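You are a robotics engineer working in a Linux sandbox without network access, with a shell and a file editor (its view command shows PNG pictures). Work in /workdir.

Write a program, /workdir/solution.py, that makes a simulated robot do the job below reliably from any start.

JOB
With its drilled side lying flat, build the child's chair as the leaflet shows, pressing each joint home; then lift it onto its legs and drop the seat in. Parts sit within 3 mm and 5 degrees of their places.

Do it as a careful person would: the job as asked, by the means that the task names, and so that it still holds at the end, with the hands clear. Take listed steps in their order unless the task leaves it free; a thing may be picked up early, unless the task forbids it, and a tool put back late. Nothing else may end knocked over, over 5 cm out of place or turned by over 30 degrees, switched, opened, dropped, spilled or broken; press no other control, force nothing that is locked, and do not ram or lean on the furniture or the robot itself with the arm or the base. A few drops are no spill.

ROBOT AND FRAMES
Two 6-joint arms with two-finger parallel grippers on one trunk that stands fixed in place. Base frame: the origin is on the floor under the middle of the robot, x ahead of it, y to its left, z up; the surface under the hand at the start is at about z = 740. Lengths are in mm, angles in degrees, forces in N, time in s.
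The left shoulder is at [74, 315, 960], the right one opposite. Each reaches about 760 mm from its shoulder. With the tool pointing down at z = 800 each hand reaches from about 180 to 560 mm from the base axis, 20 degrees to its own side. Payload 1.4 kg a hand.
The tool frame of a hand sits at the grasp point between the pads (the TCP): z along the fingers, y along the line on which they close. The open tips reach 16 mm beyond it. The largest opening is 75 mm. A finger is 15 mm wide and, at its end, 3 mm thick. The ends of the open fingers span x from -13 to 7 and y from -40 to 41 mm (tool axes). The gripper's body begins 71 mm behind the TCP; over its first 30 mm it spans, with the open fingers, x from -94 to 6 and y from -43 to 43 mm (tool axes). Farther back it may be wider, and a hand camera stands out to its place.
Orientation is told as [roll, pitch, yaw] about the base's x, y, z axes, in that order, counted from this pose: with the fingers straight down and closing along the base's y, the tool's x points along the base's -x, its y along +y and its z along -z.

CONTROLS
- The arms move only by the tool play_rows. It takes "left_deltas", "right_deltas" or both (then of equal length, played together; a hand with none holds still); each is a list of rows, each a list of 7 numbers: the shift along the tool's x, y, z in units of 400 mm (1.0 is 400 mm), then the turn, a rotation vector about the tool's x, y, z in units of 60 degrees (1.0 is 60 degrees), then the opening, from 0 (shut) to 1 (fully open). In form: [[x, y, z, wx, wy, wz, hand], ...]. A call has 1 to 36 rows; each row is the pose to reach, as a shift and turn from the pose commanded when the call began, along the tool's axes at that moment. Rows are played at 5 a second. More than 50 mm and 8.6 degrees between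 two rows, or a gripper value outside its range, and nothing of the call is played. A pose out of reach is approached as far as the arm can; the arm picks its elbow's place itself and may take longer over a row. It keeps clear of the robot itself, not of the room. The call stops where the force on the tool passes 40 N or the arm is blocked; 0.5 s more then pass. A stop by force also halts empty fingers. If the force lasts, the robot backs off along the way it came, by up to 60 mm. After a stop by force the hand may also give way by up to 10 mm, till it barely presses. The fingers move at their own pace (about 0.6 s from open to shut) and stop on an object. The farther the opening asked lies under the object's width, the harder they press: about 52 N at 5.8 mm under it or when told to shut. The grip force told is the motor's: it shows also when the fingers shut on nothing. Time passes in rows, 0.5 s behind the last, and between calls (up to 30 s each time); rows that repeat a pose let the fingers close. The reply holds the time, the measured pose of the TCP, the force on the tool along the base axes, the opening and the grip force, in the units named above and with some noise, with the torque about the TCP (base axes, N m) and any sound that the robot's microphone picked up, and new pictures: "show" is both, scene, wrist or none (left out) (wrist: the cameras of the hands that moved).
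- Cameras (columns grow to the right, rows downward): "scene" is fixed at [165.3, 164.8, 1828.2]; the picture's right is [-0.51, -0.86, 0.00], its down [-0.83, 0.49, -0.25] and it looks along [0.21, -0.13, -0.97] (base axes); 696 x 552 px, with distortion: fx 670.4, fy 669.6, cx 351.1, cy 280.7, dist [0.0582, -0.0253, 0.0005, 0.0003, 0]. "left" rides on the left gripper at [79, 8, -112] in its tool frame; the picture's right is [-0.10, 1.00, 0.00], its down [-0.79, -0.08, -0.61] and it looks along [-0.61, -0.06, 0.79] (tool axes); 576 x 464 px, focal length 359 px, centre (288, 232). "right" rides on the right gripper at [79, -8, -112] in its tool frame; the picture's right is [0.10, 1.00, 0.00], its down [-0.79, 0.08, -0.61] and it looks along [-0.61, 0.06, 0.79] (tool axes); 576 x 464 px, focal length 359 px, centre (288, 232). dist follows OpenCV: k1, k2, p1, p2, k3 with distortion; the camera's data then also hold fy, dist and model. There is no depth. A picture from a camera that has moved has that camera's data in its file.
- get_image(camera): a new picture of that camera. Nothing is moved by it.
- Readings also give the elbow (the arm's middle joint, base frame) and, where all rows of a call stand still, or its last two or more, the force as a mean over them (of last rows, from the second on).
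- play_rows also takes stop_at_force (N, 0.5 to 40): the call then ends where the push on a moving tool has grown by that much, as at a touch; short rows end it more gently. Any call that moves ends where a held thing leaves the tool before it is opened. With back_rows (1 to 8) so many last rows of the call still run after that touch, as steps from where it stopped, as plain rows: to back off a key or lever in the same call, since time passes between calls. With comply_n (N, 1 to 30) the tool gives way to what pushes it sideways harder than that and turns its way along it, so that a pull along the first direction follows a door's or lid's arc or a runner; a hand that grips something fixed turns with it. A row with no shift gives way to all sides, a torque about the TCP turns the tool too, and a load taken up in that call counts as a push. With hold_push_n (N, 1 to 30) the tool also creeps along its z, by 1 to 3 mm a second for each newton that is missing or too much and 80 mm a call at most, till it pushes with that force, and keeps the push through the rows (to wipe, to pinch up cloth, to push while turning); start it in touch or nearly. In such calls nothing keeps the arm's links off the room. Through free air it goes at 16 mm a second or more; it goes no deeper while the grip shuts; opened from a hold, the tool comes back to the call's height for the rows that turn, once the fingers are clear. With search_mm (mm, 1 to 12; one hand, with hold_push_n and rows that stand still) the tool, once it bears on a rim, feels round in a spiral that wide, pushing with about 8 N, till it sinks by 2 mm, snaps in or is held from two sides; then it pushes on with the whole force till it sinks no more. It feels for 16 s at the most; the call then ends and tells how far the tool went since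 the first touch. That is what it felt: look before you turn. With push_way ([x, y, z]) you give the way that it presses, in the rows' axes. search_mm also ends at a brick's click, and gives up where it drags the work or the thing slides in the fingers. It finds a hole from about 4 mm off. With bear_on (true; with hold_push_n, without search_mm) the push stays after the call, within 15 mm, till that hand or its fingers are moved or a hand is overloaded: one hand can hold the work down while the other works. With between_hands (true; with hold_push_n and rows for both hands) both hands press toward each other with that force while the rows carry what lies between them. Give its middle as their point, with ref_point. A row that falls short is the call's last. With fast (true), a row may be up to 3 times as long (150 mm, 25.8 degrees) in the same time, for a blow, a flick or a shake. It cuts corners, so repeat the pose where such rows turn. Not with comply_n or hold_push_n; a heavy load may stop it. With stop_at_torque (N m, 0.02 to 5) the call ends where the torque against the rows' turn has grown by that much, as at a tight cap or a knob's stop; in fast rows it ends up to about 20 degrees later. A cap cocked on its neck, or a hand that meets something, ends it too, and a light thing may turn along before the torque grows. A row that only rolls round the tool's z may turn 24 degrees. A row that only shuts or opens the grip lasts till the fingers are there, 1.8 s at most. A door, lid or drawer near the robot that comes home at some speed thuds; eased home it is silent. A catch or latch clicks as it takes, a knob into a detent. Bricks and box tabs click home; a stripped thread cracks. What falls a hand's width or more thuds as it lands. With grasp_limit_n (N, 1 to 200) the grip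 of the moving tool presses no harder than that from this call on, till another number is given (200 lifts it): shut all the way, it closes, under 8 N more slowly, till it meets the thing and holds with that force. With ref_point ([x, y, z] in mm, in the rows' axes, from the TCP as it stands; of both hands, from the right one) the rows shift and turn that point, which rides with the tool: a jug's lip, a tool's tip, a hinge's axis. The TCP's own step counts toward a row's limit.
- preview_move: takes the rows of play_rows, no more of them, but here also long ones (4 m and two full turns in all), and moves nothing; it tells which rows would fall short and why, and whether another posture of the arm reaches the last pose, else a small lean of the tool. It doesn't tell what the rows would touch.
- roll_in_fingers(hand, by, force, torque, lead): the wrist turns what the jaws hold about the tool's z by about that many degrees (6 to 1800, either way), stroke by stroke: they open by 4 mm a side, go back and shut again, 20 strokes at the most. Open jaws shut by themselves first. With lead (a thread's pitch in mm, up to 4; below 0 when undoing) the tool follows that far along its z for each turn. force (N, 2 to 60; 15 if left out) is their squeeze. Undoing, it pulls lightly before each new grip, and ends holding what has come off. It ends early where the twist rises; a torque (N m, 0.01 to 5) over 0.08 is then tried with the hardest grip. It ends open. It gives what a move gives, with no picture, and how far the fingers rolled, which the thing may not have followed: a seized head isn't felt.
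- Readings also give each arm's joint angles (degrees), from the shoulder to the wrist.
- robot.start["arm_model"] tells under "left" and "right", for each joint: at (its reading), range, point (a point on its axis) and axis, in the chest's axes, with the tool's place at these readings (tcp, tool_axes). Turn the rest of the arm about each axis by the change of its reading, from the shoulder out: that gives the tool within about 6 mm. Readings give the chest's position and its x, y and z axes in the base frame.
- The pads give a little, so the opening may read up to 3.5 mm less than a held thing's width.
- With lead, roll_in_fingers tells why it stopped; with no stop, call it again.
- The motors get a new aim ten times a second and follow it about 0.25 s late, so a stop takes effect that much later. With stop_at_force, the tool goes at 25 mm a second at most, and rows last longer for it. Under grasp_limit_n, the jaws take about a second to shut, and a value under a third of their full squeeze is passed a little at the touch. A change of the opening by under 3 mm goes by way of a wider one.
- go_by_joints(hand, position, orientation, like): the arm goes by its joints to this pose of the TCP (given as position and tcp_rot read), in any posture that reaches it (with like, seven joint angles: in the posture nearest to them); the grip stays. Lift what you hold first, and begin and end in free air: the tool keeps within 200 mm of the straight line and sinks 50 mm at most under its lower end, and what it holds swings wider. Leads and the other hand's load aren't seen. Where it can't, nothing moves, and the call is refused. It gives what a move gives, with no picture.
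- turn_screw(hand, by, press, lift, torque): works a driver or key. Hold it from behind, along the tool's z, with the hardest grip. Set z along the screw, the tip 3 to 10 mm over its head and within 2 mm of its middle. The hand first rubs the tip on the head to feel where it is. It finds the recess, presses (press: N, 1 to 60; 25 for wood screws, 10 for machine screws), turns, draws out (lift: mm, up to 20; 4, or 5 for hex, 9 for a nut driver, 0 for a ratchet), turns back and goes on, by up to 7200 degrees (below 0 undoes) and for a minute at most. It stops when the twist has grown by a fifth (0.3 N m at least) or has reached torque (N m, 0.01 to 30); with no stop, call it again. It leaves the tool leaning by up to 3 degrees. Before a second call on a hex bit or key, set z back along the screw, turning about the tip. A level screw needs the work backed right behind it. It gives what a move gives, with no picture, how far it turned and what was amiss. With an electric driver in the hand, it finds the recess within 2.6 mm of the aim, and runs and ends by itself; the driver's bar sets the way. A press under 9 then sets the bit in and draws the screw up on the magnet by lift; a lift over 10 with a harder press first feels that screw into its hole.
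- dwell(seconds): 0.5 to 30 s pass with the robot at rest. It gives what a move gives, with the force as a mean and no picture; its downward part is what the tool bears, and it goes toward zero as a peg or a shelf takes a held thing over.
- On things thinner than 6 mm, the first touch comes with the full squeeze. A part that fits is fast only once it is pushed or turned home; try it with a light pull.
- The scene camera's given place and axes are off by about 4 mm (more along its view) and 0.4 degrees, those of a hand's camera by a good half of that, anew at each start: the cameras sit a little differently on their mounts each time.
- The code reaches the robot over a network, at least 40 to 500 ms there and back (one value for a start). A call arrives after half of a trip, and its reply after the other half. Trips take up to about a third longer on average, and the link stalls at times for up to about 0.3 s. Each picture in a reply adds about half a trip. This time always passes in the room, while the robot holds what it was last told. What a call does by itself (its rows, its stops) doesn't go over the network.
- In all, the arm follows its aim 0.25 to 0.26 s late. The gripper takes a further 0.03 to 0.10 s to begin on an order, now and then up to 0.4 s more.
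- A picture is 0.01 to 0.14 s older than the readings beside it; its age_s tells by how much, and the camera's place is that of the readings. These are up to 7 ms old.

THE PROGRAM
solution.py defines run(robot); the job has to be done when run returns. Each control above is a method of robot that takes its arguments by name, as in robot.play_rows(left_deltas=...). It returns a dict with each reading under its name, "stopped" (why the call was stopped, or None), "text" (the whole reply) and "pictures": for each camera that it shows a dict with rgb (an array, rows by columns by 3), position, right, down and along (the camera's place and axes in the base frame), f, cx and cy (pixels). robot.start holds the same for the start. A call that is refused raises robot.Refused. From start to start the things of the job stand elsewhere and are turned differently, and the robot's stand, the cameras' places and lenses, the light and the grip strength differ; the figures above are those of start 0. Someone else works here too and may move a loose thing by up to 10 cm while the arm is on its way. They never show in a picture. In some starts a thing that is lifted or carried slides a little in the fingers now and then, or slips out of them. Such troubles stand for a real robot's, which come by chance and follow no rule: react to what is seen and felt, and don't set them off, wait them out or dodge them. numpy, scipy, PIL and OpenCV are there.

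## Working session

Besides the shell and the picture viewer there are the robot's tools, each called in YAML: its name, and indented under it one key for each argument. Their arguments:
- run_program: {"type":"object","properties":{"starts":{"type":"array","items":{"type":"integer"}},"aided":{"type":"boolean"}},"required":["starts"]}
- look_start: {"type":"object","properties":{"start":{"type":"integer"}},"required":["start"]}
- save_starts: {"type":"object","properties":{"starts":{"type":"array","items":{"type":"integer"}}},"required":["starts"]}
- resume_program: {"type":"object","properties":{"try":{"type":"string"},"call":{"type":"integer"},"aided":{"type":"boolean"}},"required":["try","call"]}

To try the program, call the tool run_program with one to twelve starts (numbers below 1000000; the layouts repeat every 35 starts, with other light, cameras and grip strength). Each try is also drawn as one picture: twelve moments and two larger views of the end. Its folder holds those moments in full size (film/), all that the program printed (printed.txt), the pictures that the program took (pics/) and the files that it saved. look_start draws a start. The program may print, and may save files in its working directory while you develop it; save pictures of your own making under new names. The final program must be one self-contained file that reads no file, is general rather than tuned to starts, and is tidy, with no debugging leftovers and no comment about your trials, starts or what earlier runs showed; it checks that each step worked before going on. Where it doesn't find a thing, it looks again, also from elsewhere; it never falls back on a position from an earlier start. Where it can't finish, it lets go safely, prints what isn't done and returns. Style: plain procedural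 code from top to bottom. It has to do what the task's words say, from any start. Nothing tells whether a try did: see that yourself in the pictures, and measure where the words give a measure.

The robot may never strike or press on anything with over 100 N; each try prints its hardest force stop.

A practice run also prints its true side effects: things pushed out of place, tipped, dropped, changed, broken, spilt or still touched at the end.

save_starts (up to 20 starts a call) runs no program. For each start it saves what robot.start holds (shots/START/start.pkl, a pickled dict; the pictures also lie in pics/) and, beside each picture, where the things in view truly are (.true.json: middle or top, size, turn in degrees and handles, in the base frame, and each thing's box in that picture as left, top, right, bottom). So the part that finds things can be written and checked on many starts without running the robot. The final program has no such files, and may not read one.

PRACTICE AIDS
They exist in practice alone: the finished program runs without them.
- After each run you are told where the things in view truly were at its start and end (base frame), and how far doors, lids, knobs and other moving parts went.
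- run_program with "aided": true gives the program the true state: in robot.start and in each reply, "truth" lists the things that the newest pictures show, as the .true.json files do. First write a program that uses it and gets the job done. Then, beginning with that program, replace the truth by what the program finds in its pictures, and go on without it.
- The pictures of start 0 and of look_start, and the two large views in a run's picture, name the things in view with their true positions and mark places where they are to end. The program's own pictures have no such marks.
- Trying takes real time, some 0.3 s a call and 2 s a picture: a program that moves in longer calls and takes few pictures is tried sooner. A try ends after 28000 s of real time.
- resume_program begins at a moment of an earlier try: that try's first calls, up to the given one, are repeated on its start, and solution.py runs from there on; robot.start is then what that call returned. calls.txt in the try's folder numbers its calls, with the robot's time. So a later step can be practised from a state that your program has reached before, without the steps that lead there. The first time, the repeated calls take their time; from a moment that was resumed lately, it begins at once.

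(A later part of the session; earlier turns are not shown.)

```bash
cd /workdir && cat src/f_look.py src/i_run.py
```

```text
# ---------------------------------------------------------------- looking around

JOB = {"setbacks": 0}
SURVEY = (((15, -8, 98, 78, 0, 0), (-30, -20, 112, 80, 0, 0)), ((-20, -15, 105, 80, 0, 0), (-3, -20, 112, 80, 0, 0)),
          ((-50, 0, 90, 75, 0, 0), (-20, 12, 80, 80, 0, 70)), ((-35, 12, 80, 80, 0, 70), (-25, 12, 80, 80, 0, -70)),
          ((-15, 12, 80, 80, 0, -70), (20, -15, 105, 80, 0, 0)), ((60, -25, 85, 70, 0, 0), (45, 5, 85, 75, 0, 0)),
          ((100, -25, 85, 70, 0, 0), (-100, -25, 85, 70, 0, 0)), ((0, -40, 100, 80, 0, 0), (0, -40, 100, 80, 0, 0)))


def picture(robot, camera):
    return make_view(camera, robot.get_image(camera=camera)["pictures"][camera])


def view_in(reply, camera):
    return make_view(camera, reply["pictures"][camera])


def viewpoint(hand, points, distance, way):
    """Joint readings from which a hand's camera sees the points unhindered, looking about along way."""
    target, around, load = np.mean(points, axis=0), obstacles(hand), cargo(hand)
    shapes = [(where(n), THINGS[n]["solids"]) for n in bodies()] + present_arm(PARTNER[hand])
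    for count, stretch, margin in ((700, 1.45, 55), (1500, 1.6, 42), (3000, 1.7, 30)):
        options = []
        for _ in range(count):
            yaw, lean, roll = RANDOM.uniform((-70, -25, -110), (70, 80, 110)) * DEG
            T, far = tool_pose((0, 0, 0), bearing(hand, target) + yaw, lean, roll), distance * RANDOM.uniform(0.95, stretch) ** 2
            sight = T[:3, :3] @ rot(0, RANDOM.uniform(-1, 1) * (55 - margin) * DEG) @ (-0.34, 0, 0.94)
            T[:3, 3] = target - far * sight - T[:3, :3] @ THINGS[hand + " camera"]["T"][:3, 3]
            q = inverse(hand, T)
            if leeway(q) > 6 * DEG:
                cost = np.linalg.norm(sight - way) + np.log(far) + 0.08 * np.abs(q - ARMS[hand]["q"]).sum()
                options.append((cost, T, target - far * sight))
        for _, T, eye in sorted(options, key=lambda option: option[0]):
            q = joints_for(hand, T)
            if clearance(hand, q, around, margin, load) >= margin and (cast(shapes, eye, points - eye)[0] > 0.93).mean() > 0.6:
                return q
    return None


def downward(yaw, dip):
    return np.array([np.cos(yaw) * np.cos(dip), np.sin(yaw) * np.cos(dip), -np.sin(dip)])


def look_at(robot, hand, points, distance, swerve=0.0, dip=55 * DEG):
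    """Takes a hand's camera to where it sees the points. Gives the view, or None."""
    points = np.atleast_2d(points)
    q = viewpoint(hand, points, distance, downward(bearing(hand, points[0]) + swerve, dip))
    return None if q is None else view_in(travel(robot, hand, q, "wrist"), hand)


def discover(views, name, solids, rests, turn, allowed):
    """Enters a thing where the views show it, unless it is known already."""
    if name not in bodies():
        put(name, np.eye(4), np.zeros(6), solids=solids)
        T = best_fit(views, name, rests, turn, allowed)
        if T is None:
            THINGS[name]["lost"] = True
        else:
            put(name, T, lying(6, 1.5))
    return name in bodies()


def convex(mask):
    image = np.zeros(mask.shape, np.uint8)
    cv2.fillConvexPoly(image, cv2.convexHull(cv2.findNonZero(mask.astype(np.uint8))), 1)
    return image > 0


def calibrate(replies):
    """Learns from the wrist pictures of earlier replies, beginning with those that show the most."""
    shots = []
    for reply, hand in itertools.product(replies, SIDE):
        take_readings(reply)
        view = view_in(reply, hand)
        if THINGS[hand + " camera"].get("sighted", 0) < 3:
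            THINGS[hand + " camera"]["sighted"] = THINGS[hand + " camera"].get("sighted", 0) + sight_fingers(view)
        shots.append((outline(view, parts_known())["weight"].sum(), reply, view))
    for _, reply, view in sorted(shots, key=lambda shot: -shot[0]):
        take_readings(reply)
        track(view)
    take_readings(replies[-1])
    return [view for _, _, view in shots]


def plug_marks(views, name):
    """How pale a frame is at its holes: plugs show on the side that has none."""
    pale = []
    for view in views:
        seen, pixels = in_picture(view, apply(inv(view["T"]) @ where(name), np.c_[HOLES, np.full(6, 9)][None]))
        pale.extend(sample(view["kinds"], pixels)[seen & (sample(view["hidden"].astype(np.uint8), pixels) == 0), PALE])
    return np.mean(pale)


def enter_dowels(views):
    """The tray is nearly square: its dowels tell which way it lies."""
    def wood(T):
        masks = [silhouette(view, [(T @ shift(x, y, 25), DOWEL) for x, y in SOCKETS]) & ~view["hidden"] for view in views]
        return sum((view["kinds"][..., 3] * mask).sum() for view, mask in zip(views, masks)) / sum(m.sum() for m in masks)

    note('tray', [wood(where("tray") @ S) for S in turns(4)[:2]])  #DEV
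    put("tray", max((where("tray") @ S for S in turns(4)[:2]), key=wood), lying(3, 1))
    for k, (x, y) in enumerate(SOCKETS):
        put(f"dowel {k}", shift(x, y, 25), spread(0.3, 0.5), "tray", DOWEL)


def enter_room(mat):
    """Notes the table's near edge and fences off all beyond the parts that is not bare mat."""
    parts = grown(footprint([(where(n), THINGS[n]["solids"]) for n in parts_known()]), 22)
    free = ~grown(~grown(mat | parts, 8), 8)
    JOB["table"], JOB["edge"] = convex(mat), GRID[np.argmax(mat.sum(1) > 40), 0, 0]
    first = np.searchsorted(GRID[:, 0, 0], JOB["edge"] + 150)
    ends = GRID[first + np.argmin(np.vstack([free[first:-1], np.zeros(free.shape[1], bool)]), axis=0), 0, 0]
    strips = [(ends[k:k + 10].min(), GRID[0, k, 1]) for k in range(0, len(ends), 10) if ends[k:k + 10].min() > JOB["edge"] + 160]
    runs = [np.array(list(run)).T for _, run in itertools.groupby(strips, lambda strip: (strip[0] // 30, strip[1] // 140))]
    fence = [box((x.min(), 900), (y[0], y[-1] + 20), (TABLE, 1000)) for x, y in runs]
    used, foreign = GRID[0, parts.any(0), 1], GRID[0, ~free[first - 40:first + 80].all(0), 1]
    fence += [box((JOB["edge"], 900), y, (TABLE, TABLE + 70))
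              for y in ((-900, max(foreign[foreign < used[0]], default=-760)), (min(foreign[foreign > used[-1]], default=660), 900))]
    put("room", np.eye(4), np.zeros(6), solids=fence)
    note('edge', JOB['edge'], [tuple(s['corners'][0, :2].astype(int).tolist()) for s in fence], fence[-2]['corners'][-1, 1])  #DEV


def digest(start, replies):
    """Finds all parts, and the errors of the arms, from the pictures of the survey."""
    scenes = []
    for reply in [start] + replies:
        take_readings(reply)
        scenes.append(view_in(reply, "scene"))
    views = [merged(scenes)]
    for _ in range(2):
        table = convex(mat_map(views))
        for name, solids, height in (("seat", SEAT, 69), ("lower", FRAME, 9), ("upper", FRAME, 9)):
            discover(views, name, solids, [S @ shift(0, 0, TABLE + height) for S in turns(8)], np.pi / 4, table)
        if not parts_known():
            raise Mishap("no part of the chair is in sight")
        track(views[0])
        views[1:] = calibrate(replies)
        if len(parts_known()) == 3:
            break
    table = convex(mat_map(views))
    discover([v for v in views if v["camera"] != "right"], "tray", TRAY, [shift(0, 0, TABLE)], np.pi / 2, table)
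    for k in (4, 5, 0, 1, 2, 3):
        rest = pose(rot(1, np.pi / 2), (0, 0, TABLE + RAIL_WIDTHS[k] / 2))
        discover([v for v in views if v["camera"] != "left"], f"rail {k}", RAILS[RAIL_WIDTHS[k]], [rest], np.pi, table)
    return views


def survey(robot):
    """Looks at the table from several sides, and from further ones if something is missing."""
    begin_belief(robot.start)
    for offset in (0, 12, -12):
        replies = []
        for joints in SURVEY:
            rows = {hand: list(rows_along(hand, [ARMS[hand]["aim"], (q + offset * np.eye(6)[0]) * DEG], 44))
                    for hand, q in zip(SIDE, joints)}
            replies.append(play(robot, {hand: aims + aims[-1:] for hand, aims in rows.items()}, "both"))
        DEV['survey'] = replies; _pk.dump((robot.start, replies), open('survey.pkl', 'wb'))  #DEV
        views = digest(robot.start, replies)
        missing = [name for name, thing in THINGS.items() if thing["lost"]]
        if not missing:
            break
    else:
        raise Mishap("not found: " + ", ".join(missing))
    conclude(views)


def conclude(views):
    note('plugs', plug_marks(views, "lower"), plug_marks(views, "upper"))  #DEV
    if plug_marks(views, "lower") > plug_marks(views, "upper"):
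        THINGS["lower"], THINGS["upper"] = THINGS["upper"], THINGS["lower"]
    for k in range(6):
        relabel(f"rail {k}", pose(rot(0, np.pi * (where(f"rail {k}")[0, 2] > 0))))
    enter_dowels([view for view in views if view["camera"] == "left"])
    enter_room(mat_map(views))
    put("seat stand", where("seat"), np.zeros(6), solids=SEAT_STAND)


def sees(view, name):
    """Whether a view shows a thing, or at least a part fixed to it, about where it is expected."""
    shares = track(view)
    return shares.get(name, max((share for part, share in shares.items() if rides_on(part, name)), default=0)) >= 0.5


def look_from_above(robot, point, distance, swerve=0.0):
    """A view of a point from the nearer hand that can have one."""
    for hand in sorted(SIDE, key=lambda hand: np.linalg.norm(point - shoulder(hand))):
        park(robot, PARTNER[hand])
        view = look_at(robot, hand, point + 20 * UP, distance, swerve, 65 * DEG)
        if view:
            return view
    return picture(robot, "scene")


def ways_to_lie(name):
    """The poses in which a thing may rest, how far it may be turned from these, and its symmetries."""
    solids = THINGS[name]["solids"]
    if solids is DOWEL or name.startswith("rail"):
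        rests = [pose(rot(1, np.pi / 2)) @ S for S in turns(4)[:2]] if name.startswith("rail") else [pose(rot(1, np.pi / 2)), np.eye(4)]
        return ([shift(0, 0, TABLE - apply(T, solids[0]["corners"])[:, 2].min()) @ T for T in rests], np.pi,
                [np.eye(4), pose(rot(0, np.pi))])
    if solids is TRAY:
        return [shift(0, 0, TABLE)], np.pi / 2, turns(4)
    return [S @ shift(0, 0, TABLE + (69 if solids is SEAT else 9)) for S in turns(8)], np.pi / 4, turns(1)


def find_again(robot, name, scene):
    """Looks for a loose thing, first about where it was, then all over the table."""
    last, (rests, turn, symmetries) = where(name), ways_to_lie(name)
    views, allowed = [scene], grown(JOB["table"], 20)
    for radius, swerve in ((160, 0), (300, 0.8), (1500, -0.8)):
        views.append(look_from_above(robot, last[:3, 3], 300, swerve))
        track(views[-1])
        T = best_fit(views, name, rests, turn, allowed & (np.linalg.norm(GRID - last[:2, 3], axis=2) < radius))
        if T is not None:
            put(name, min((T @ S for S in symmetries), key=lambda T: apart(T, last)[1]), lying(4, 2))
            found = sees(look_from_above(robot, T[:3, 3], 230, -swerve), name)
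            note('found again', name, found, last[:3, 3], where(name)[:3, 3], truth(name))  #DEV
            if found:
                return
            allowed &= np.linalg.norm(GRID - T[:2, 3], axis=2) > 15
            THINGS[name]["lost"] = True


def review(robot):
    """Looks over the table with the arms out of the way, and finds what is no longer where it was."""
    for hand in SIDE:
        park(robot, hand)
    loose = [name for name in parts_known() if THINGS[name]["parent"] is None]
    for name in loose:
        loosen(name, lying(3, 1))
    scene = picture(robot, "scene")
    shares = track(scene)
    for name in loose:
        THINGS[name]["lost"] = THINGS[name]["suspect"] or shares.get(name, 1) < 0.5
    for name in sorted((name for name in THINGS if THINGS[name]["lost"]), key=lambda name: -THINGS[name]["solids"][0]["radius"]):
        find_again(robot, name, scene)


# ---------------------------------------------------------------- the whole job


def reachable(hand, poses):
    """The first of these poses to which a hand can take what it holds."""
    around = obstacles(hand, parked=True)
    for T in poses:
        tools = [holding_at(hand, None, shift(0, 0, z) @ T) for z in (0, 45)]
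        if all(strain(hand, P) < 1 and crowding(hand, P, around, ARMS[hand]["gap"] + SPARE) < np.inf for P in tools):
            return T
    raise Mishap(f"the {hand} hand finds no place for what it holds")


def put_back(robot, hand):
    """Returns what a hand holds to where it came from, or lays it near there."""
    name, (base, S) = ARMS[hand]["holds"], ARMS[hand]["source"]
    if apart(where(name), where(base) @ S)[0] < 15:
        release(robot, hand, base)
        return
    glide(robot, hand, shift(0, 0, 35) @ where(hand), pace=8)
    park(robot, PARTNER[hand])
    if base is None:
        spots = (shift(x, y, 0) @ pose(rot(2, yaw) @ S[:3, :3], S[:3, 3])
                 for x, y, yaw in RANDOM.normal(size=(600, 3)) * np.linspace((10, 10, 0.1), (200, 200, 2), 600))
        set_down(robot, hand, S if name == "seat" else reachable(hand, itertools.chain([S], free_spots(name, spots, 15))))
        return
    if THINGS[name]["solids"] is DOWEL:
        S = inv(where(base)) @ reachable(hand, (where(base) @ S @ turn for turn in turns(24)))
    mate(robot, hand, base, S, [(0, 0, -20)], 26 if base.startswith("rail") else 16)
    release(robot, hand, base)


def empty_hand(robot, hand):
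    """Puts back what a hand still holds, or notes that it is gone, and gets the fingers clear."""
    arm = ARMS[hand]
    if has_lost(hand):
        attach(arm["holds"], None)
        THINGS[arm["holds"]]["lost"] = True
        arm.update(holds=None, burden=(np.zeros(3), 0.0))
    if arm["holds"]:
        put_back(robot, hand)
    arm["bias"] = np.zeros(6)
    if clearance(hand, arm["q"], obstacles(hand), 18) < 18:
        if arm["opening"] == 0:
            set_jaws(robot, hand, arm["gap"] + 12)
        draw_back(robot, hand)


def persist(robot, step, *arguments):
    """Does a step; where it goes amiss, takes stock and tries again. Tells whether it got done."""
    note('STEP', step.__name__, arguments)  #DEV
    for JOB["setbacks"] in range(6):
        try:
            if JOB["setbacks"]:
                for hand in SIDE:
                    empty_hand(robot, hand)
            if JOB["setbacks"] or any(thing["suspect"] for thing in THINGS.values()):
                note('REVIEW', [n for n in THINGS if THINGS[n]["suspect"]])  #DEV
                review(robot)
            step(robot, *arguments)
            checkpoint(step.__name__)  #DEV
            return True
        except (Mishap, robot.Refused) as trouble:
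            print(f"Setback: {trouble}.")
            note('SETBACK', step.__name__, arguments, trouble); checkpoint('setback')  #DEV
    return False


def stand_back(robot):
    """Puts down what the hands still hold and takes them out of the way."""
    for move, hand in itertools.product((empty_hand, empty_hand, park), SIDE):
        try:
            move(robot, hand)
        except (Mishap, robot.Refused) as trouble:
            print(f"While standing back: {trouble}.")


def run(robot):
    stages = [("lay out the drilled side", lay_out_side, [()]),
              ("put six dowels in it", fit_dowel, [(k, False) for k in (5, 4, 1, 3, 0, 2)]),
              ("press on the seat rails", fit_rail, [(0,), (1,)]),
              ("press on the stretchers", fit_rail, [(2,), (3,)]),
              ("press on the back rails", fit_rail, [(5,), (4,)]),
              ("put six dowels in the rails", fit_dowel, [(k, True) for k in (5, 4, 1, 3, 0, 2)]),
              ("put on the second side", fit_upper, [()]),
              ("press its joints home", press_joints, [()]),
              ("lift the chair onto its legs", stand_up, [()]),
              ("drop the seat in", drop_seat_in, [()])]
    try:
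        survey(robot)
    except (Mishap, robot.Refused) as trouble:
        print(f"Not done: the whole job ({trouble}).")
        return
    try:
        while stages and all(persist(robot, stages[0][1], *arguments) for arguments in stages[0][2]):
            stages.pop(0)
    finally:
        stand_back(robot)
    print("Not done: " + "; ".join(words for words, _, _ in stages) + "." if stages else "The chair stands, with its seat in.")
```

```bash
cd /workdir && cat src/g_handle.py
```

```text
# ---------------------------------------------------------------- choosing a grasp

WOOD = 5.4e-6
SPARE = 17
NO_PLAN = {"cost": np.inf}


def cheapest_first(options):
    return sorted((option for option in options if option[0] < np.inf), key=lambda option: option[0])


def strain(hand, T, centre=None, weight=0):
    """A cost that grows as a pose, with a weight at a centre in the tool's frame, nears the end of the arm's reach."""
    q = inverse(hand, inv(THINGS[hand + " base"]["T"]) @ T) - BELIEF["mean"][ARMS[hand]["at"]][:6]
    free = leeway(q)
    if weight > 2 and free > 0:
        if overload(hand, q, centre, weight) > 1 or wrench(hand, q, centre, weight) > 200:
            return np.inf
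        free = min(free, leeway(q - sag(hand, q, centre, weight)) + 2 * DEG)
    return np.inf if free < 3 * DEG else max(0, 1 - free / (25 * DEG)) ** 2


def crowding(hand, T, around, opening):
    """A cost that grows as the arm comes near the obstacles."""
    room = clearance(hand, joints_for(hand, T), around, 22, opening=opening)
    return np.inf if room < 8 else 2 * (1 - room / 22) ** 2


def exits(T):
    """Directions in which open fingers may leave a grasp: back along the tool, or more upward."""
    ways = np.array([up * UP - (1 - up) * T[:3, 2] for up in (0, 0.3, 0.6, 1)])
    return ways / np.linalg.norm(ways, axis=1)[:, None]


def way_out(hand, T, distance):
    around, options = obstacles(hand, parked=True), []
    for k, way in enumerate(exits(T)):
        poses = [shift(*way * s) @ T for s in np.linspace(0, distance, 5)[1:]]
        costs = [min(strain(hand, P) + 4 * crowding(hand, P, around, ARMS[hand]["opening"]), 20) for P in poses]
        options.append((0.1 * k + np.mean(costs), way))
    return cheapest_first(options)[0][1]


def clear_of_arm(hand, name, T, tool):
    links = arm_shapes(hand, inverse(hand, tool), 0)[1:4]
    return gap_between(placed(links), placed([(T @ S, solids) for S, solids in cargo(name)]), 20) >= 20


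def choose(hands, name, grasps, stations, rise):
    """The best way to hold a thing at each of several stations and to raise it there. A grasp is a cost,
    a tool pose in the thing's frame and a width; a station lists costs and poses that would do for the thing."""
    options, load, (centre, weight) = [], placed(cargo(name)), heft(name)
    for hand, (cost, G, width) in itertools.product(hands, grasps):
        ranked, cost = [], cost + 0.5 * JOB["setbacks"] * RANDOM.random()
        for station in stations:
            reached = []
            for c, T in cheapest_first((c + strain(hand, T @ G), T) for c, T in station):
                away = (shift(*way * 50) @ T @ G for way in exits(T @ G))
                tools = [T @ G, shift(0, 0, rise) @ T @ G, next((P for P in away if strain(hand, P) < 1), None)]
                c += strain(hand, tools[1], apply(inv(G), centre), weight)
                reached.append((np.inf if tools[2] is None else c, T, tools))
            ranked.append(cheapest_first(reached))
            if not ranked[-1]:
                break
        else:
            if gap_between(placed([(G, LINKS[6])]), load, 8) >= 8 and gap_between(placed(fingers(G, width + SPARE)), load, 5) >= 5:
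                options.append((cost + sum(poses[0][0] for poses in ranked), ranked,
                                {"name": name, "cost": cost, "hand": hand, "G": G, "width": width, "poses": []}))
    best, around = NO_PLAN, {hand: obstacles(hand, name, parked=True) for hand in hands}
    for bound, ranked, plan in cheapest_first(options):
        for poses in ranked:
            bound -= poses[0][0]
            least, chosen = best["cost"] - bound, None
            for cost, T, tools in poses:
                for P, share in zip(tools, (1, 0.5, 0.5)):
                    if cost < least:
                        cost += share * crowding(plan["hand"], P, around[plan["hand"]], plan["width"] + SPARE)
                if cost < least and clear_of_arm(plan["hand"], name, T, tools[0]):
                    least, chosen = cost, T
            if chosen is None:
                break
            bound += least
            plan["poses"].append(chosen)
        else:
            best = dict(plan, cost=bound)
    return best


def has_way(plan):
    """Whether the arm has a free way between a plan's first two stations with the thing in its hand."""
    name, hand, G = plan["name"], plan["hand"], plan["G"]
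    centre, weight = heft(name)
    start, goal = (joints_for(hand, shift(0, 0, 38) @ T @ G) for T in plan["poses"][:2])
    note('way?', 'plan', hand, float(plan['cost']), G[:3, 2], G[:3, 3], start / DEG, goal / DEG)  #DEV
    return bool(find_way(hand, start, goal, obstacles(hand, name, parked=True), [(inv(G) @ S, solids) for S, solids in cargo(name)],
                         (apply(inv(G), centre), weight), plan["width"]))


def heft(carrier):
    """The centre of mass and the weight of the wood that rides on a hand or a part."""
    pieces = [(apply(T, s["middle"]), np.ptp(s["corners"], axis=0).prod() * WOOD) for T, solids in cargo(carrier) for s in solids]
    centres, weights = zip(*pieces)
    return np.average(centres, axis=0, weights=weights), sum(weights)


def on_table(points, margin):
    ring = np.array([S[:2, 0] * margin for S in turns(8)])
    cells = np.clip((points[:, None, :2] + ring - GRID[0, 0]) / 2, 0, np.array(GRID.shape[:2]) - 1).astype(int)
    return JOB["table"][tuple(cells.T)].all()


def free_spots(name, spots, gap):
    """Those of the poses at which a thing rests safely on the table, this far from all else and with nothing over it."""
    around, load, centre = obstacles("right", name, parked=True), cargo(name), heft(name)[0]
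    for T in spots:
        if on_table(apply(T, [centre]), 50) and all(
                gap_between(placed([(shift(0, 0, z) @ T @ S, s) for S, s in load]), around, gap) >= gap for z in (0, 45)):
            yield T


# ---------------------------------------------------------------- handling


def support_of(name):
    """The thing on the table that carries this one."""
    while THINGS[name]["parent"] in THINGS:
        name = THINGS[name]["parent"]
    return name


def missed(name):
    THINGS[support_of(name)]["suspect"] = True
    return Mishap(f"{name} is not where it was")


def grasp(robot, plan):
    """Takes hold of a thing as planned. Gives the hand."""
    if plan is NO_PLAN:
        raise Mishap("no arm gets at the part")
    name, hand, G, width = (plan[key] for key in ("name", "hand", "G", "width"))
    note('plan', name, hand, float(plan["cost"]), G[:3, 2], G[:3, 3], *[(joints_for(hand, T @ G) / DEG).round() for T in plan["poses"]])  #DEV
    arm = ARMS[hand]
    park(robot, PARTNER[hand])
    arm["opening"] = min(width + SPARE, 75)
    way = way_out(hand, where(name) @ G, 50)
    reply = travel(robot, hand, joints_for(hand, shift(*way * 50) @ where(name) @ G), "wrist")
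    loosen(support_of(name), lying(3, 1))
    if not sees(view_in(reply, hand), name):
        raise missed(name)
    if not sees(view_in(ease(robot, hand, shift(*way * min(3 * width, 38)) @ where(name) @ G, "wrist", 0.8), hand), name):
        raise missed(name)
    note('doubt', doubt(name, hand, apply(where(name), G[:3, 3])))  #DEV
    if doubt(name, hand, apply(where(name), G[:3, 3])).max() > 2:
        track(picture(robot, "scene"))
        note('doubt2', doubt(name, hand, apply(where(name), G[:3, 3])))  #DEV
        if doubt(name, hand, apply(where(name), G[:3, 3])).max() > 2 and not JOB["setbacks"]:
            raise missed(name)
    for _ in range(3):
        ease(robot, hand, where(name) @ G, learn=0.4)
        if not 1.2 + width / 20 < apart(where(hand), where(name) @ G)[0] < 7:
            break
    if apart(where(hand), where(name) @ G)[0] > 5:
        raise missed(name)
    set_jaws(robot, hand, 0)
    note('grasped', name, arm['gap'], truth(name))  #DEV
    if not width - 4.5 < arm["gap"] < width + 3:
        raise missed(name)
    arm.update({"holds": name, "width": arm["gap"], "empty bias": arm["bias"], "source": (THINGS[name]["parent"], THINGS[name]["T"])})
    attach(name, hand)
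    loosen(name, spread((0.4, 1.2, 0.4), 1.5), where(hand))
    return hand


def check_hold(hand, view):
    """Feels whether the hand still holds its thing, and sees how that sits in the fingers."""
    name = ARMS[hand]["holds"]
    feel_hold(hand)
    shares = track(view)
    if shares.get(name, 1) < 0.6:
        cov = BELIEF["cov"].copy()
        loosen(name, spread((6, 0.5, 6), (2, 7, 2)), where(hand))
        if best_match(view, [name])[2].get(name, 0) > shares[name] + 0.2:
            note('SLID', name)  #DEV
            return track(view)
        note('NOT SLID', name)  #DEV
        BELIEF["cov"] = cov
    return shares


def lift(robot, hand, height):
    """Raises what a hand holds, drawing it out first if something overhangs it."""
    name = ARMS[hand]["holds"]
    ARMS[hand]["burden"] = heft(hand)
    if name.startswith("rail"):
        draws = [shift(-s, 0, 2) for s in range(0, 80, 8)]
        clear = next(free_spots(name, [D @ where(name) for D in draws], 5), where(name))
        if apart(clear, where(name))[0] > 5:
            ease(robot, hand, clear @ inv(THINGS[name]["T"]))
    check_hold(hand, view_in(glide(robot, hand, shift(0, 0, height) @ where(hand), "wrist", 8), hand))
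    note('lifted', truth(name), where(hand)[:3, 3], ARMS[hand]['force'], ARMS[hand]['burden'])  #DEV


def release(robot, hand, onto, spare=SPARE + 1, way=None):
    """Lets go of a thing that now rests on another, or on the table, and draws back."""
    arm = ARMS[hand]
    name, heavy = arm["holds"], arm["burden"][1] > 1.5
    attach(name, onto)
    arm.update(holds=None, burden=(np.zeros(3), 0.0), bias=arm["empty bias"])
    if heavy:
        ease(robot, hand, where(hand))
    set_jaws(robot, hand, arm["width"] + spare)
    loosen(name, spread(1, 1))
    return draw_back(robot, hand, way)


def draw_back(robot, hand, way=None):
    way = way_out(hand, where(hand), 50) if way is None else way
    return glide(robot, hand, shift(*way * 50) @ where(hand), "wrist", 9)


def holding_at(hand, base, S):
    """The tool's pose at which what it holds has the pose S in the frame of base."""
    return where(base) @ S @ inv(THINGS[ARMS[hand]["holds"]]["T"])


def offsets(name, base, S, points):
    """How far points of a thing are from where the pose S in the frame of base has them."""
    return apply(inv(where(base)) @ where(name), points) - apply(S, points)


def watch(robot, hand, points, swerve=0.0):
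    """A view of points of what a hand holds, from the other hand if that can have one."""
    points = apply(where(ARMS[hand]["holds"]), points)
    return look_at(robot, PARTNER[hand], points, 190 + np.ptp(points, axis=0).max() / 2, swerve, 35 * DEG) or picture(robot, "scene")


def bring_near(robot, hand, base, S, watched=None):
    """Carries what a hand holds to the pose S in the frame of base. Gives the camera that watches these points of it."""
    name, watcher = ARMS[hand]["holds"], None
    reply = travel(robot, hand, joints_for(hand, holding_at(hand, base, S)), "wrist")
    loosen(name, spread((2.5, 0.3, 2.5), (0.5, 1.5, 0.5)), where(hand))
    loosen(support_of(base), lying(3, 1))
    shares = check_hold(hand, view_in(reply, hand))
    if watched is not None:
        view = watch(robot, hand, watched)
        watcher = view["camera"]
        shares.update(check_hold(hand, view))
    if shares.get(base, 1) < 0.4:
        raise missed(base)
    return watcher


def line_up(robot, hand, base, S, tips, watcher, axes=(0, 1)):
    """Moves what a hand holds till its points tips are seen where the pose S has them, along these axes of base."""
    name = ARMS[hand]["holds"]
    for k in range(5):
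        check_hold(hand, view_in(ease(robot, hand, holding_at(hand, base, S), "wrist", 0.7), hand))
        if watcher:
            check_hold(hand, picture(robot, watcher))
        note('look', offsets(name, base, S, tips).ravel(), doubt(name, base, apply(where(name), tips[0])), truth(name), truth(base))  #DEV
        if np.linalg.norm(offsets(name, base, S, tips)[:, axes], axis=1).max() < 0.9 + 0.15 * k:
            return


def mate(robot, hand, base, S, tips, depth, watched=None):
    """Lowers what a hand holds to the pose S in the frame of base. Its points tips engage this far above that."""
    def sink(height):
        ease(robot, hand, holding_at(hand, base, shift(0, 0, height) @ S), pace=5)
        note('entered', offsets(name, base, S, tips).ravel(), truth(name))  #DEV
        return offsets(name, base, S, tips)[:, 2].mean()

    def astray():
        """Whether it has gone down beside its dowel."""
        if np.linalg.norm(offsets(name, base, S, tips)[:, :2].mean(0)) > 3.5:
            loosen(support_of(base), lying(3, 1))
            check_hold(hand, picture(robot, watcher))
            note('ASTRAY?', offsets(name, base, S, tips).ravel())  #DEV
        return np.linalg.norm(offsets(name, base, S, tips)[:, :2].mean(0)) > 8

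    name = ARMS[hand]["holds"]
    watcher = bring_near(robot, hand, base, shift(0, 0, depth + 22) @ S, watched)
    for attempt in range(4):
        if attempt:
            glide(robot, hand, holding_at(hand, base, shift(0, 0, depth + 10) @ S))
            loosen(name, spread((2.5, 0.3, 2.5), (0.5, 1.5, 0.5)), where(hand))
            loosen(support_of(base), lying(3, 1))
            view = watch(robot, hand, tips if watched is None else watched, (0, 0.6, -0.6)[attempt - 1])
            watcher = view["camera"]
            check_hold(hand, view)
        line_up(robot, hand, base, shift(0, 0, depth + 5) @ S, tips, watcher)
        left = sink(depth - 10)
        if left > depth - 3:
            note('STIR')  #DEV
            touching = holding_at(hand, base, shift(0, 0, min(left, depth + 3) - 1.5) @ S)
            stir(robot, hand, touching, apply(where(name), tips).mean(0), 4.5)
            left = sink(depth - 10)
        for height in (-2, -5):
            if 2 < left < depth - 1.5:
                left = sink(max(height, left - 18))
        if left < depth - 9 and (watched is None or not astray()):
            return
    raise Mishap(f"{name} does not go home")


def snap_home(robot, hand, point, forces):
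    """Presses harder and harder till a joint is heard to snap."""
    for force in forces:
        if not HEARD:
            press(robot, hand, point, force)
    return bool(HEARD)


def set_down(robot, hand, T):
    """Lays what a hand holds on the table at the pose T."""
    name = ARMS[hand]["holds"]
    reply = travel(robot, hand, joints_for(hand, holding_at(hand, None, shift(0, 0, 38) @ T)), "wrist")
    loosen(name, spread((2.5, 0.3, 2.5), 2), where(hand))
    check_hold(hand, view_in(reply, hand))
    note('hover', untwist(inv(T) @ where(name)) / spread(1, 1), truth(name))  #DEV
    ease(robot, hand, holding_at(hand, None, shift(0, 0, 20) @ T), learn=0.7)
    ease(robot, hand, holding_at(hand, None, T))
    note('down', untwist(inv(T) @ where(name)) / spread(1, 1), truth(name))  #DEV
    if np.dot(apart(where(name), T), (1, 150)) > 35:
        raise Mishap(f"{name} does not come down on the table")
    reply = release(robot, hand, None)
    put(name, T, lying(4, 2))
    if not sees(view_in(reply, hand), name):
        raise missed(name)


def carry(robot, plan):
    """Takes a thing from its plan's second station to the first, on the table."""
    hand = grasp(robot, plan)
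    lift(robot, hand, 40)
    set_down(robot, hand, plan["poses"][0])


def lay_handier(robot, name, spots, plan_laying, plan_from):
    """Lays a thing at the one of these spots from which it is best taken further, if that is a real gain."""
    layings = (plan_laying(name, spot) for spot in spots)
    layings = list(itertools.islice((plan for plan in layings if plan is not NO_PLAN), 50))
    least = min((plan["cost"] for plan in layings), default=0)
    then = plan_from([(0.5 * (plan["cost"] - least), plan["poses"][0]) for plan in layings])
    if then["cost"] < plan_from([(0, where(name))])["cost"] - 0.8:
        carry(robot, min(layings, key=lambda plan: apart(plan["poses"][0], then["poses"][1])[0]))
```

```bash
cd /workdir && cat src/h_build.py
```

```text
# ---------------------------------------------------------------- the drilled side


def frame_grasps():
    """Grasps from above, across the pale rail or a leg of a side frame, about where it balances."""
    spots = [(abs(y + 23) / 30, (-28, y, 1), np.pi / 2, 36) for y in (-38, -23, -8)] + [(0.5, (-64, y, 1), 0, 28) for y in (-96, 96)]
    return [(cost + abs(lean) / 150, tool_pose(point, yaw + flip, lean * DEG) @ shift(0, 0, -10), width)
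            for cost, point, yaw, width in spots for flip in (0, np.pi) for lean in range(-50, 51, 10)]


def awkwardness(T):
    """Nothing if the arms reach all joints of a side frame at this pose."""
    far = np.linalg.norm((apply(T, (*HOLES[5], 0)) - shoulder("right"))[:2])
    near = max(380, JOB["edge"] + 140)
    return max(0, far - 555) / 30 + max(0, near - T[0, 3]) / 12 + max(0, T[0, 3] - 430) / 20 + max(0, abs(heading(T)) / DEG - 8) / 6


def lay_out_side(robot):
    """Brings the drilled side, feet first, to where the arms reach all its holes."""
    while awkwardness(where("lower")) > 0.5:
        now = where("lower")
        spots = [pose(rot(2, yaw * DEG), (x, now[1, 3] + y, TABLE + 9))
                 for x in range(380, 441, 12) for y in range(-48, 49, 8) for yaw in (0, 3, -3, 7, -7, 12, -12, 18, -18, 25, -25)]
        spots = list(free_spots("lower", [T for T in spots if awkwardness(T) < awkwardness(now) - 0.4], 9))
        station = [(awkwardness(T) + abs(heading(T)) + cost, T)
                   for cost, some in ((0, free_spots("lower", spots, 20)), (0.4, spots)) for T in some]
        plan = choose(SIDE, "lower", frame_grasps(), [station, [(0, now)]], 40)
        if plan is NO_PLAN:
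            return
        carry(robot, plan)


# ---------------------------------------------------------------- dowels


def rail_place(k):
    return shift(*HOLES[k], 119)


def socket(k, top):
    """The part that has a hole, a dowel's pose in it, and its depth."""
    return (f"rail {k}", shift(0, 0, 104), 26) if top else ("lower", shift(*HOLES[k], 15), 14)


def dowel_in(hole):
    base, S, _ = hole
    return next((name for name in bodies() if THINGS[name]["solids"] is DOWEL and THINGS[name]["parent"] == base
                 and apart(THINGS[name]["T"], S)[0] < 20), None)


def dowel_grasps(source):
    """Grasps near the top of a dowel, and the poses that it may be taken to have. Of a lying one, x points down."""
    if source[2, 2] > 0.7:
        return ([(abs(lean - 25) / 60, tool_pose((0, 0, 18), 0, lean * DEG) @ shift(0, 0, -8), 8) for lean in range(-5, 66, 10)],
                [source @ S for S in turns(24)])
    tools = [tool_pose((0, 0, 0), 0, lean * DEG) for lean in range(45, 96, 10)]
    level = pose(rot(2, np.arctan2(source[1, 2], source[0, 2])) @ rot(1, np.pi / 2), source[:3, 3])
    return [(0, shift(*(2.5, 0, 12) - apply(G, (7, 0, 16))) @ G, 8) for G in tools], [level, level @ pose(rot(0, np.pi))]


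def plan_dowel(name, source, hole):
    grasps, sources = dowel_grasps(source)
    plans = []
    for hand in SIDE:
        stations = [[(0.3 * abs(wrapped(heading(T) - bearing(hand, T[:3, 3]))) * T[2, 2], T) for T in poses]
                    for poses in (sources, [where(hole[0]) @ hole[1] @ S for S in turns(24)])]
        plans.append(choose([hand], name, grasps, stations, 48))
    return min(plans, key=lambda plan: plan["cost"])


def move_dowel(robot, name, hole):
    base, _, depth = hole
    plan = plan_dowel(name, where(name), hole)
    if plan is NO_PLAN:
        raise Mishap(f"no arm can take {name} to its hole")
    relabel(name, inv(where(name)) @ plan["poses"][0])
    S = inv(where(base)) @ plan["poses"][1]
    hand = grasp(robot, plan)
    lift(robot, hand, 45)
    mate(robot, hand, base, S, [(0, 0, -20)], depth)
    press(robot, hand, where(name)[:3, 3], 8)
    reply = release(robot, hand, base)
    put(name, S, spread(0.3, 0.5), base)
    loosen("lower", lying(2.5, 0.8))
    share = track(view_in(reply, hand)).get(name, 1)
    note('placed', share, truth(name), truth('lower'))  #DEV
    if share < 0.3 and track(look_from_above(robot, where(name)[:3, 3], 200, 0.6)).get(name, 1) < 0.3:
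        attach(name, None)
        raise missed(name)


def fit_dowel(robot, k, top):
    """Puts a dowel in a hole; one that no arm can take there goes by way of another hole."""
    hole = socket(k, top)
    if dowel_in(hole):
        return
    spare = [name for name in bodies() if THINGS[name]["solids"] is DOWEL and THINGS[name]["parent"] in ("tray", None)]
    if not spare:
        raise Mishap("a dowel is missing")
    name = min(spare, key=lambda name: (THINGS[name]["parent"] == "tray", where(name)[0, 3] + where(name)[1, 3] / 10))
    direct = plan_dowel(name, where(name), hole)["cost"]
    if direct > 1.8:
        stops = [socket(j, top) for j in range(6) if j != k and not dowel_in(socket(j, top))]
        relays = cheapest_first((max(plan_dowel(name, where(name), stop)["cost"],
                                     plan_dowel(name, where(stop[0]) @ stop[1], hole)["cost"]), stop) for stop in stops)
        if relays and relays[0][0] < direct - 0.6:
            move_dowel(robot, name, relays[0][1])
    move_dowel(robot, name, hole)


# ---------------------------------------------------------------- rails


def rail_grasps(name, heights, leans):
    """Grasps across a lying rail. The leans are those of the tool once the rail stands."""
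    half = THINGS[name]["solids"][0]["corners"].max(0)
    flat = int(abs(where(name)[2, 1]) > 0.7)
    return [(abs(z) / 400, turns(4)[flat] @ tool_pose((min(0, half[flat] - 20), 0, z), 0, lean * DEG, roll), 2 * half[1 - flat])
            for z in heights for lean in leans for roll in (0, np.pi)]


def either_way(T, cost=0.0):
    return [(cost, T @ S) for S in turns(2)]


def plan_squaring(k, T):
    grasps = [(abs(lean) / 100 + 0.1 * (n % 2), tool_pose((0, 0, 102), n * np.pi / 2, lean * DEG), (18, RAIL_WIDTHS[k])[n % 2])
              for n in range(4) for lean in range(-60, 71, 10)]
    ends = [(0.2 * apart(end, T)[1], end) for _, end in either_way(where("lower") @ rail_place(k))]
    return choose(SIDE, f"rail {k}", grasps, [[(0, T)], ends], 0)


def plan_standing(k, sources):
    grasps = rail_grasps(f"rail {k}", (-60, -30, 0, 30, 60, 90), range(35, 116, 10))
    stands = [where("lower") @ rail_place(k) @ S for S in turns(24)[:12]]
    stands = either_way(stands[0]) + cheapest_first(option for T in stands[1:] for option in either_way(T, 0.7 + plan_squaring(k, T)["cost"]))
    return choose(SIDE, f"rail {k}", grasps, [stands, [option for cost, T in sources for option in either_way(T, cost)]], 50)


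def plan_rail_laying(name, spot):
    grasps = [(cost, S @ G, width) for cost, G, width in rail_grasps(name, (-50, 0, 50), range(60, 121, 15)) for S in turns(2)
              if (where(name) @ S)[2, :3] @ G[:3, 2] < 0]
    return choose(SIDE, name, grasps, [[(0, spot)], [(0, where(name))]], 40)


def slip_on_dowel(robot, hand, S):
    mate(robot, hand, "lower", shift(0, 0, 7) @ S, [(0, 0, -110)], 19, [(0, 0, z) for z in (-130, -114)])


def leave_rail(robot, hand, k):
    """Lets go of a rail on its dowel. Till it has snapped home it may lean and turn."""
    name, reply = f"rail {k}", release(robot, hand, "lower")
    put(name, rail_place(k) @ pose(rot(2, heading(THINGS[name]["T"]))), spread((0.5, 0.5, 0.4), (0.15, 0.15, 3)), "lower")
    THINGS[name]["fast"] = bool(HEARD)
    if not HEARD:
        loosen(name, spread(0.7, 3.5), where(name) @ shift(0, 0, -110))
    loosen("lower", lying(2.5, 0.8))
    seen = sees(view_in(reply, hand), name)
    note('left', HEARD, untwist(inv(rail_place(k)) @ THINGS[name]["T"]) / spread(1, 1), truth(name), truth('lower'))  #DEV
    if not seen:
        raise missed(name)


def askew(name):
    return abs(wrapped(heading(inv(where("lower")) @ where(name)), np.pi))


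def stand_rail(robot, k):
    """Stands a rail on its dowel. If it is in line it is pressed home, else let go of before it can snap."""
    name = f"rail {k}"
    now = where(name)
    plan = plan_standing(k, [(0, now)])
    if plan["cost"] > 3.3:
        spots = (pose(rot(2, yaw) @ now[:3, :3], (x, y, now[2, 3]))
                 for x, y, yaw in RANDOM.uniform((250, -600, -np.pi), (650, 400, np.pi), (4000, 3)))
        lay_handier(robot, name, free_spots(name, spots, 18), plan_rail_laying, lambda sources: plan_standing(k, sources))
        plan = plan_standing(k, [(0, where(name))])
    if plan is NO_PLAN:
        raise Mishap(f"no arm can take {name} to its dowel")
    relabel(name, inv(where(name)) @ plan["poses"][1])
    S = inv(where("lower")) @ plan["poses"][0]
    hand = grasp(robot, plan)
    lift(robot, hand, 50)
    HEARD.clear()
    slip_on_dowel(robot, hand, S)
    if askew(name) < 2 * DEG:
        ease(robot, hand, holding_at(hand, "lower", S), pace=5)
        snap_home(robot, hand, where(name)[:3, 3], (8, 13))
    leave_rail(robot, hand, k)


def square_rail(robot, k):
    """Takes a standing rail by its top, turns it in line with the leg and presses it home.
    One that has given trouble is first lifted off and put on its dowel anew."""
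    name = f"rail {k}"
    plan, back = plan_squaring(k, where(name)), inv(where("lower"))
    loosen(name, spread(0, (1.5, 1.5, 1)) * (2 if JOB["setbacks"] else 1), where(name) @ shift(0, 0, -110))
    HEARD.clear()
    hand = grasp(robot, plan)
    S = back @ plan["poses"][1]
    ARMS[hand]["burden"] = heft(hand)
    glide(robot, hand, shift(0, 0, 5) @ where(hand))
    if THINGS[name]["presses"]:
        loosen(name, spread(0.5, 2.5), where(hand))
        glide(robot, hand, shift(0, 0, 35) @ where(hand))
        slip_on_dowel(robot, hand, S)
    for _ in range(3):
        if not HEARD:
            reply = ease(robot, hand, holding_at(hand, "lower", shift(0, 0, 6) @ S), "wrist", pace=10)
            loosen("lower", lying(1.5, 0.5))
            check_hold(hand, view_in(reply, hand))
            note('twisted', untwist(inv(where("lower") @ S) @ where(name)) / spread(1, 1), truth(name), truth('lower'))  #DEV
            if askew(name) < 1.5 * DEG:
                ease(robot, hand, holding_at(hand, "lower", S), pace=5)
                snap_home(robot, hand, where(name)[:3, 3], (12, 20))
                break
    THINGS[name]["presses"] += 1
    leave_rail(robot, hand, k)


def in_place(name, S):
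    distance, angle = apart(where(name), where("lower") @ S)
    return distance < 1.8 and angle < 2.5 * DEG


def fit_rail(robot, k):
    """A rail counts as home if it was heard to snap, or if it stands true after being pressed twice."""
    def home():
        return rail["fast"] or rail["presses"] > 1 and any(in_place(f"rail {k}", S) for _, S in either_way(rail_place(k)))

    rail = THINGS[f"rail {k}"]
    if rail["parent"] != "lower":
        rail.update(fast=False, presses=0)
        stand_rail(robot, k)
    if not home():
        square_rail(robot, k)
    if not home():
        raise Mishap(f"rail {k} does not snap home")


# ---------------------------------------------------------------- the second side

UPPER_PLACE = shift(0, 0, 238)


def plan_upper(sources):
    return choose(SIDE, "upper", frame_grasps(), [[(0, where("lower") @ UPPER_PLACE)], sources], 36)


def plan_frame_laying(name, spot):
    return choose(SIDE, name, frame_grasps(), [[(0, spot)], [(0, where(name))]], 40)


def fit_upper(robot):
    now = where("upper")
    if THINGS["upper"]["parent"] == "lower":
        return
    if plan_upper([(0, now)])["cost"] > 3:
        spots = (shift(x, y, 0) @ now @ pose(rot(2, yaw)) for x, y, yaw in RANDOM.normal(size=(4000, 3)) * (80, 80, 0.5))
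        lay_handier(robot, "upper", free_spots("upper", spots, 15), plan_frame_laying, plan_upper)
    hand = grasp(robot, plan_upper([(0, where("upper"))]))
    lift(robot, hand, 50)
    checkpoint('upper held')  #DEV
    HEARD.clear()
    mate(robot, hand, "lower", shift(0, 0, 1) @ UPPER_PLACE, np.c_[HOLES, np.full(6, -9)][[2, 3, 5]], 13, np.c_[HOLES, np.full(6, -25)])
    checkpoint('upper on')  #DEV
    snap_home(robot, hand, where(hand)[:3, 3], (12, 20))
    reply = release(robot, hand, "lower")
    put("upper", UPPER_PLACE, spread((0.5, 0.5, 3), (1, 1, 0.2)), "lower")
    loosen("lower", lying(2.5, 0.8))
    track(view_in(reply, hand))
    note('upper', HEARD, untwist(inv(UPPER_PLACE) @ THINGS["upper"]["T"]) / spread(1, 1), truth("upper"), truth('lower'))  #DEV


def press_joint(robot, k):
    """Presses the second side down on a rail with shut fingertips."""
    def tips(yaw, lean, height):
        return tool_pose(apply(where("upper"), (*HOLES[k], 9 + height)), yaw, lean) @ shift(-7, 0, -16)

    options = []
    for hand in SIDE:
        around, ahead = obstacles(hand, parked=True), bearing(hand, tips(0, 0, 0)[:3, 3])
        for swerve, lean in itertools.product(np.arange(-30, 31, 15) * DEG, np.arange(5, 66, 10) * DEG):
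            T = tips(ahead + swerve, lean, 30)
            options.append((abs(swerve) + abs(lean - 0.25) + strain(hand, T) + crowding(hand, T, around, 0), hand, ahead + swerve, lean))
    if not cheapest_first(options):
        raise Mishap(f"no arm reaches joint {k}")
    _, hand, yaw, lean = cheapest_first(options)[0]
    note('plan', 'joint', hand, float(_), lean / DEG)  #DEV
    park(robot, PARTNER[hand])
    ARMS[hand]["opening"] = 0
    reply = travel(robot, hand, joints_for(hand, tips(yaw, lean, 30)), "wrist")
    loosen("lower", lying(2, 0.6))
    track(view_in(reply, hand))
    ease(robot, hand, tips(yaw, lean, 0))
    press(robot, hand, apply(where("upper"), (*HOLES[k], 9)), min(24, 12 / np.sin(lean)))
    glide(robot, hand, tips(yaw, lean, 35))
    note('joint', k, HEARD, truth("upper"))  #DEV


def press_joints(robot):
    for k in (0, 2, 3, 1, 4, 5):
        press_joint(robot, k)
    loosen("upper", spread((0, 0, 0.5), (0.15, 0.15, 0)))
    track(look_from_above(robot, apply(where("upper"), (*HOLES[1], 0)), 280))
    note('pressed', untwist(inv(UPPER_PLACE) @ THINGS["upper"]["T"]) / spread(1, 1))  #DEV
    if not in_place("upper", UPPER_PLACE):
        loosen("upper", spread((0, 0, 3), (1, 1, 0)))
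        raise Mishap("the second side does not sit home")


# ---------------------------------------------------------------- standing the chair up, and its seat

SEAT_PLACE = pose(np.array([[0, 0, 1], [-1, 0, 0], [0, -1, 0]]), (-1, 2, 119))
FEET = np.array(list(itertools.product([-200], (-110, 110), (-9, 247))))


def seat_grasps():
    """Grasps of the seat's front edge that point about at its middle."""
    return [(abs(y) / 300 + abs(swerve), tool_pose((-103, y, -4.5), np.arctan2(-y, 103) + swerve, np.pi / 2, roll), 9)
            for y in (-70, -35, 0, 35, 70) for swerve in (-0.2, 0, 0.2) for roll in (-np.pi / 2, np.pi / 2)]


def seat_tilts():
    """A wrist that cannot lie level takes the seat at a slant; the seat then tips to suit the fingers."""
    return [(dip / 30, where("seat") @ pose(rot(1, dip * DEG), (-103, 0, -4.5)) @ shift(103, 0, 4.5)) for dip in range(0, 25, 6)]


def seat_effort(holds, around, T):
    """The cost of bringing the seat to the chair at the pose T, in the best of these holds."""
    far, near = (T @ shift(20, out, 0) @ SEAT_PLACE for out in (70, 0))
    options = cheapest_first((cost + sum(strain(hand, S @ G, inv(G)[:3, 3], 3) for S in (far, near)), hand, G) for cost, hand, G in holds)
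    return min((cost + crowding(hand, far @ G, around[hand], 26) for cost, hand, G in options[:2]), default=np.inf)


def chair_grasps():
    """Grasps of the chair's seat rails that are in line with its centre of mass."""
    across = [(shift(-28, -34, 238), 36), (pose(rot(0, np.pi), (-28, -34, 0)), 36), (pose(rot(0, -np.pi / 2), (-28, 96, 119)), 36),
              (pose(rot(1, np.pi / 2) @ rot(2, np.pi / 2), (-30, 96, 119)), 18)]
    return [(abs(lean) / 100, S @ tool_pose((0, 0, 0), yaw, lean * DEG), width)
            for S, width in across for yaw in (-np.pi / 2, np.pi / 2) for lean in range(-40, 41, 8)]


def plan_chair_move(ends, sources):
    """The best plan for the chair in which the arm also has a free way."""
    grasps = chair_grasps()
    for _ in range(6):
        plan = choose(SIDE, "lower", grasps, [ends, sources], 30)
        if plan is NO_PLAN or has_way(plan):
            return plan
        grasps = [option for option in grasps if option[1] is not plan["G"]]
    return NO_PLAN


def plan_chair_laying(name, spot):
    return choose(SIDE, name, chair_grasps(), [[(0, spot)], [(0, where(name))]], 30)


def stand_up(robot):
    """Lifts the chair onto its legs, then turns it till a hand can bring the seat."""
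    plans = (choose([hand], "seat", [option], [seat_tilts()], 60) for hand in SIDE for option in seat_grasps())
    holds = cheapest_first((plan["cost"], plan["hand"], plan["G"]) for plan in plans if plan is not NO_PLAN)[:12]
    spots = (pose(rot(2, yaw * DEG) @ rot(1, -np.pi / 2), (x, y, TABLE + 200)) @ shift(0, 0, -119)
             for x in range(300, 740, 30) for y in range(-520, 401, 40) for yaw in range(0, 360, 15))
    spots = [T for T in free_spots("lower", spots, 30) if on_table(apply(T, FEET), 30)]
    around = {hand: obstacles(hand, "lower", parked=True) for hand in SIDE}
    good = cheapest_first((seat_effort(holds, around, T), T) for T in spots)[:30]
    if not good:
        raise Mishap("there is no place for the chair to which an arm can bring the seat")

    def rating(T):
        return min(seat_effort(holds, around, T), good[0][0] + 1.5 + min(np.dot(apart(T, spot), (0.002, 0.8)) for _, spot in good))

    station = [(rating(T), T) for T in spots]
    if where("lower")[2, 0] < 0.9:
        spots = (pose(rot(2, yaw), (x, y, TABLE + 9)) for x, y, yaw in RANDOM.uniform((250, -400, -np.pi), (600, 400, np.pi), (6000, 3)))
        lay_handier(robot, "lower", free_spots("lower", spots, 20), plan_chair_laying, lambda sources: plan_chair_move(station, sources))
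        carry(robot, plan_chair_move(station, [(0, where("lower"))]))
        checkpoint('chair stands')  #DEV
    for _ in range(3):
        note('chair', apply(where("lower"), (0, 0, 119))[:2], np.arctan2(*where("lower")[1::-1, 1]) / DEG // 1, rating(where("lower")))  #DEV
        limit = rating(where("lower")) - 1
        plan = plan_chair_move([option for option in station if option[0] < limit], [(0, where("lower"))])
        if plan is NO_PLAN:
            return
        carry(robot, plan)
        checkpoint('chair set down')  #DEV


def lower_seat(robot):
    """Slides the seat's notches round the back legs and lowers it onto the rails."""
    plan = choose(SIDE, "seat", seat_grasps(), [seat_tilts()] + [[(0, where("lower") @ shift(24, out, 0) @ SEAT_PLACE)] for out in (0, 30)], 20)
    if plan is NO_PLAN:
        raise Mishap("no arm can take the seat to the chair")
    tilt = inv(where("seat")) @ plan["poses"][0]
    hand = grasp(robot, dict(plan, G=tilt @ plan["G"]))
    put("seat", inv(plan["G"]), np.zeros(6), hand)
    loosen("seat", spread((2.5, 0.5, 2.5), 2), where(hand))
    lift(robot, hand, 50 + 200 * tilt[0, 2])
    corners = np.array([(112, -108, -4), (112, 108, -4), (-78, 0, -4)])
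    watcher = bring_near(robot, hand, "lower", shift(45, 65, 0) @ SEAT_PLACE, corners + 10 * UP)
    line_up(robot, hand, "lower", shift(26, 34, 0) @ SEAT_PLACE, corners[:2], watcher, [2])
    checkpoint('seat lined up')  #DEV
    ease(robot, hand, holding_at(hand, "lower", shift(24, 20, 0) @ SEAT_PLACE), pace=4)
    loosen("lower", lying(3, 1))
    line_up(robot, hand, "lower", shift(21, 4, 0) @ SEAT_PLACE, corners, watcher, [2])
    ease(robot, hand, holding_at(hand, "lower", shift(3, 3, 0) @ SEAT_PLACE), pace=4)
    note('seat down', untwist(inv(where("lower") @ SEAT_PLACE) @ where("seat")) / spread(1, 1), truth("seat"))  #DEV
    checkpoint('seat down')  #DEV
    reply = release(robot, hand, "lower", 8, where("lower")[:3, 1])
    put("seat", shift(0, 4, 0) @ SEAT_PLACE, spread((4, 4, 2), 1), "lower")
    loosen("lower", lying(3, 1))
    track(picture(robot, watcher))
    track(view_in(reply, hand))
    note('seat left', untwist(inv(SEAT_PLACE) @ THINGS["seat"]["T"]) / spread(1, 1), truth("seat"), truth("lower"))  #DEV


def push_seat_home(robot):
    """The fingers draw the seat forward as they leave; their tips push it back against the legs."""
    def tips(out):
        reach = max(G[0, :3] @ (x, 0, 16) for x in (-4, 7))
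        return where("lower") @ SEAT_PLACE @ shift(-9 - reach - out, 0, 1) @ G

    plan = choose(SIDE, "seat", seat_grasps(), [[(0, where("lower") @ shift(0, 40, 0) @ SEAT_PLACE)]], 0)
    if plan is NO_PLAN:
        raise Mishap("no arm can push the seat home")
    hand, G = plan["hand"], plan["G"]
    ARMS[hand]["opening"] = 4
    track(view_in(travel(robot, hand, joints_for(hand, tips(28)), "wrist"), hand))
    ease(robot, hand, tips(-6), pace=4)
    reply = glide(robot, hand, tips(30), "wrist")
    put("seat", SEAT_PLACE, spread((3, 3, 2), 1), "lower")
    loosen("lower", lying(2, 0.6))
    track(view_in(reply, hand))


def drop_seat_in(robot):
    if THINGS["seat"]["parent"] != "lower" or THINGS["seat"]["T"][0, 3] > 3:
        lower_seat(robot)
    for _ in range(3):
        push_seat_home(robot)
        seen = sees(picture(robot, "scene"), "seat")
        note('seat pushed', seen, untwist(inv(SEAT_PLACE) @ THINGS["seat"]["T"]) / spread(1, 1), truth("seat"), truth("lower"))  #DEV
        if seen and in_place("seat", SEAT_PLACE):
            return
    raise Mishap("the seat does not lie in its place")
```

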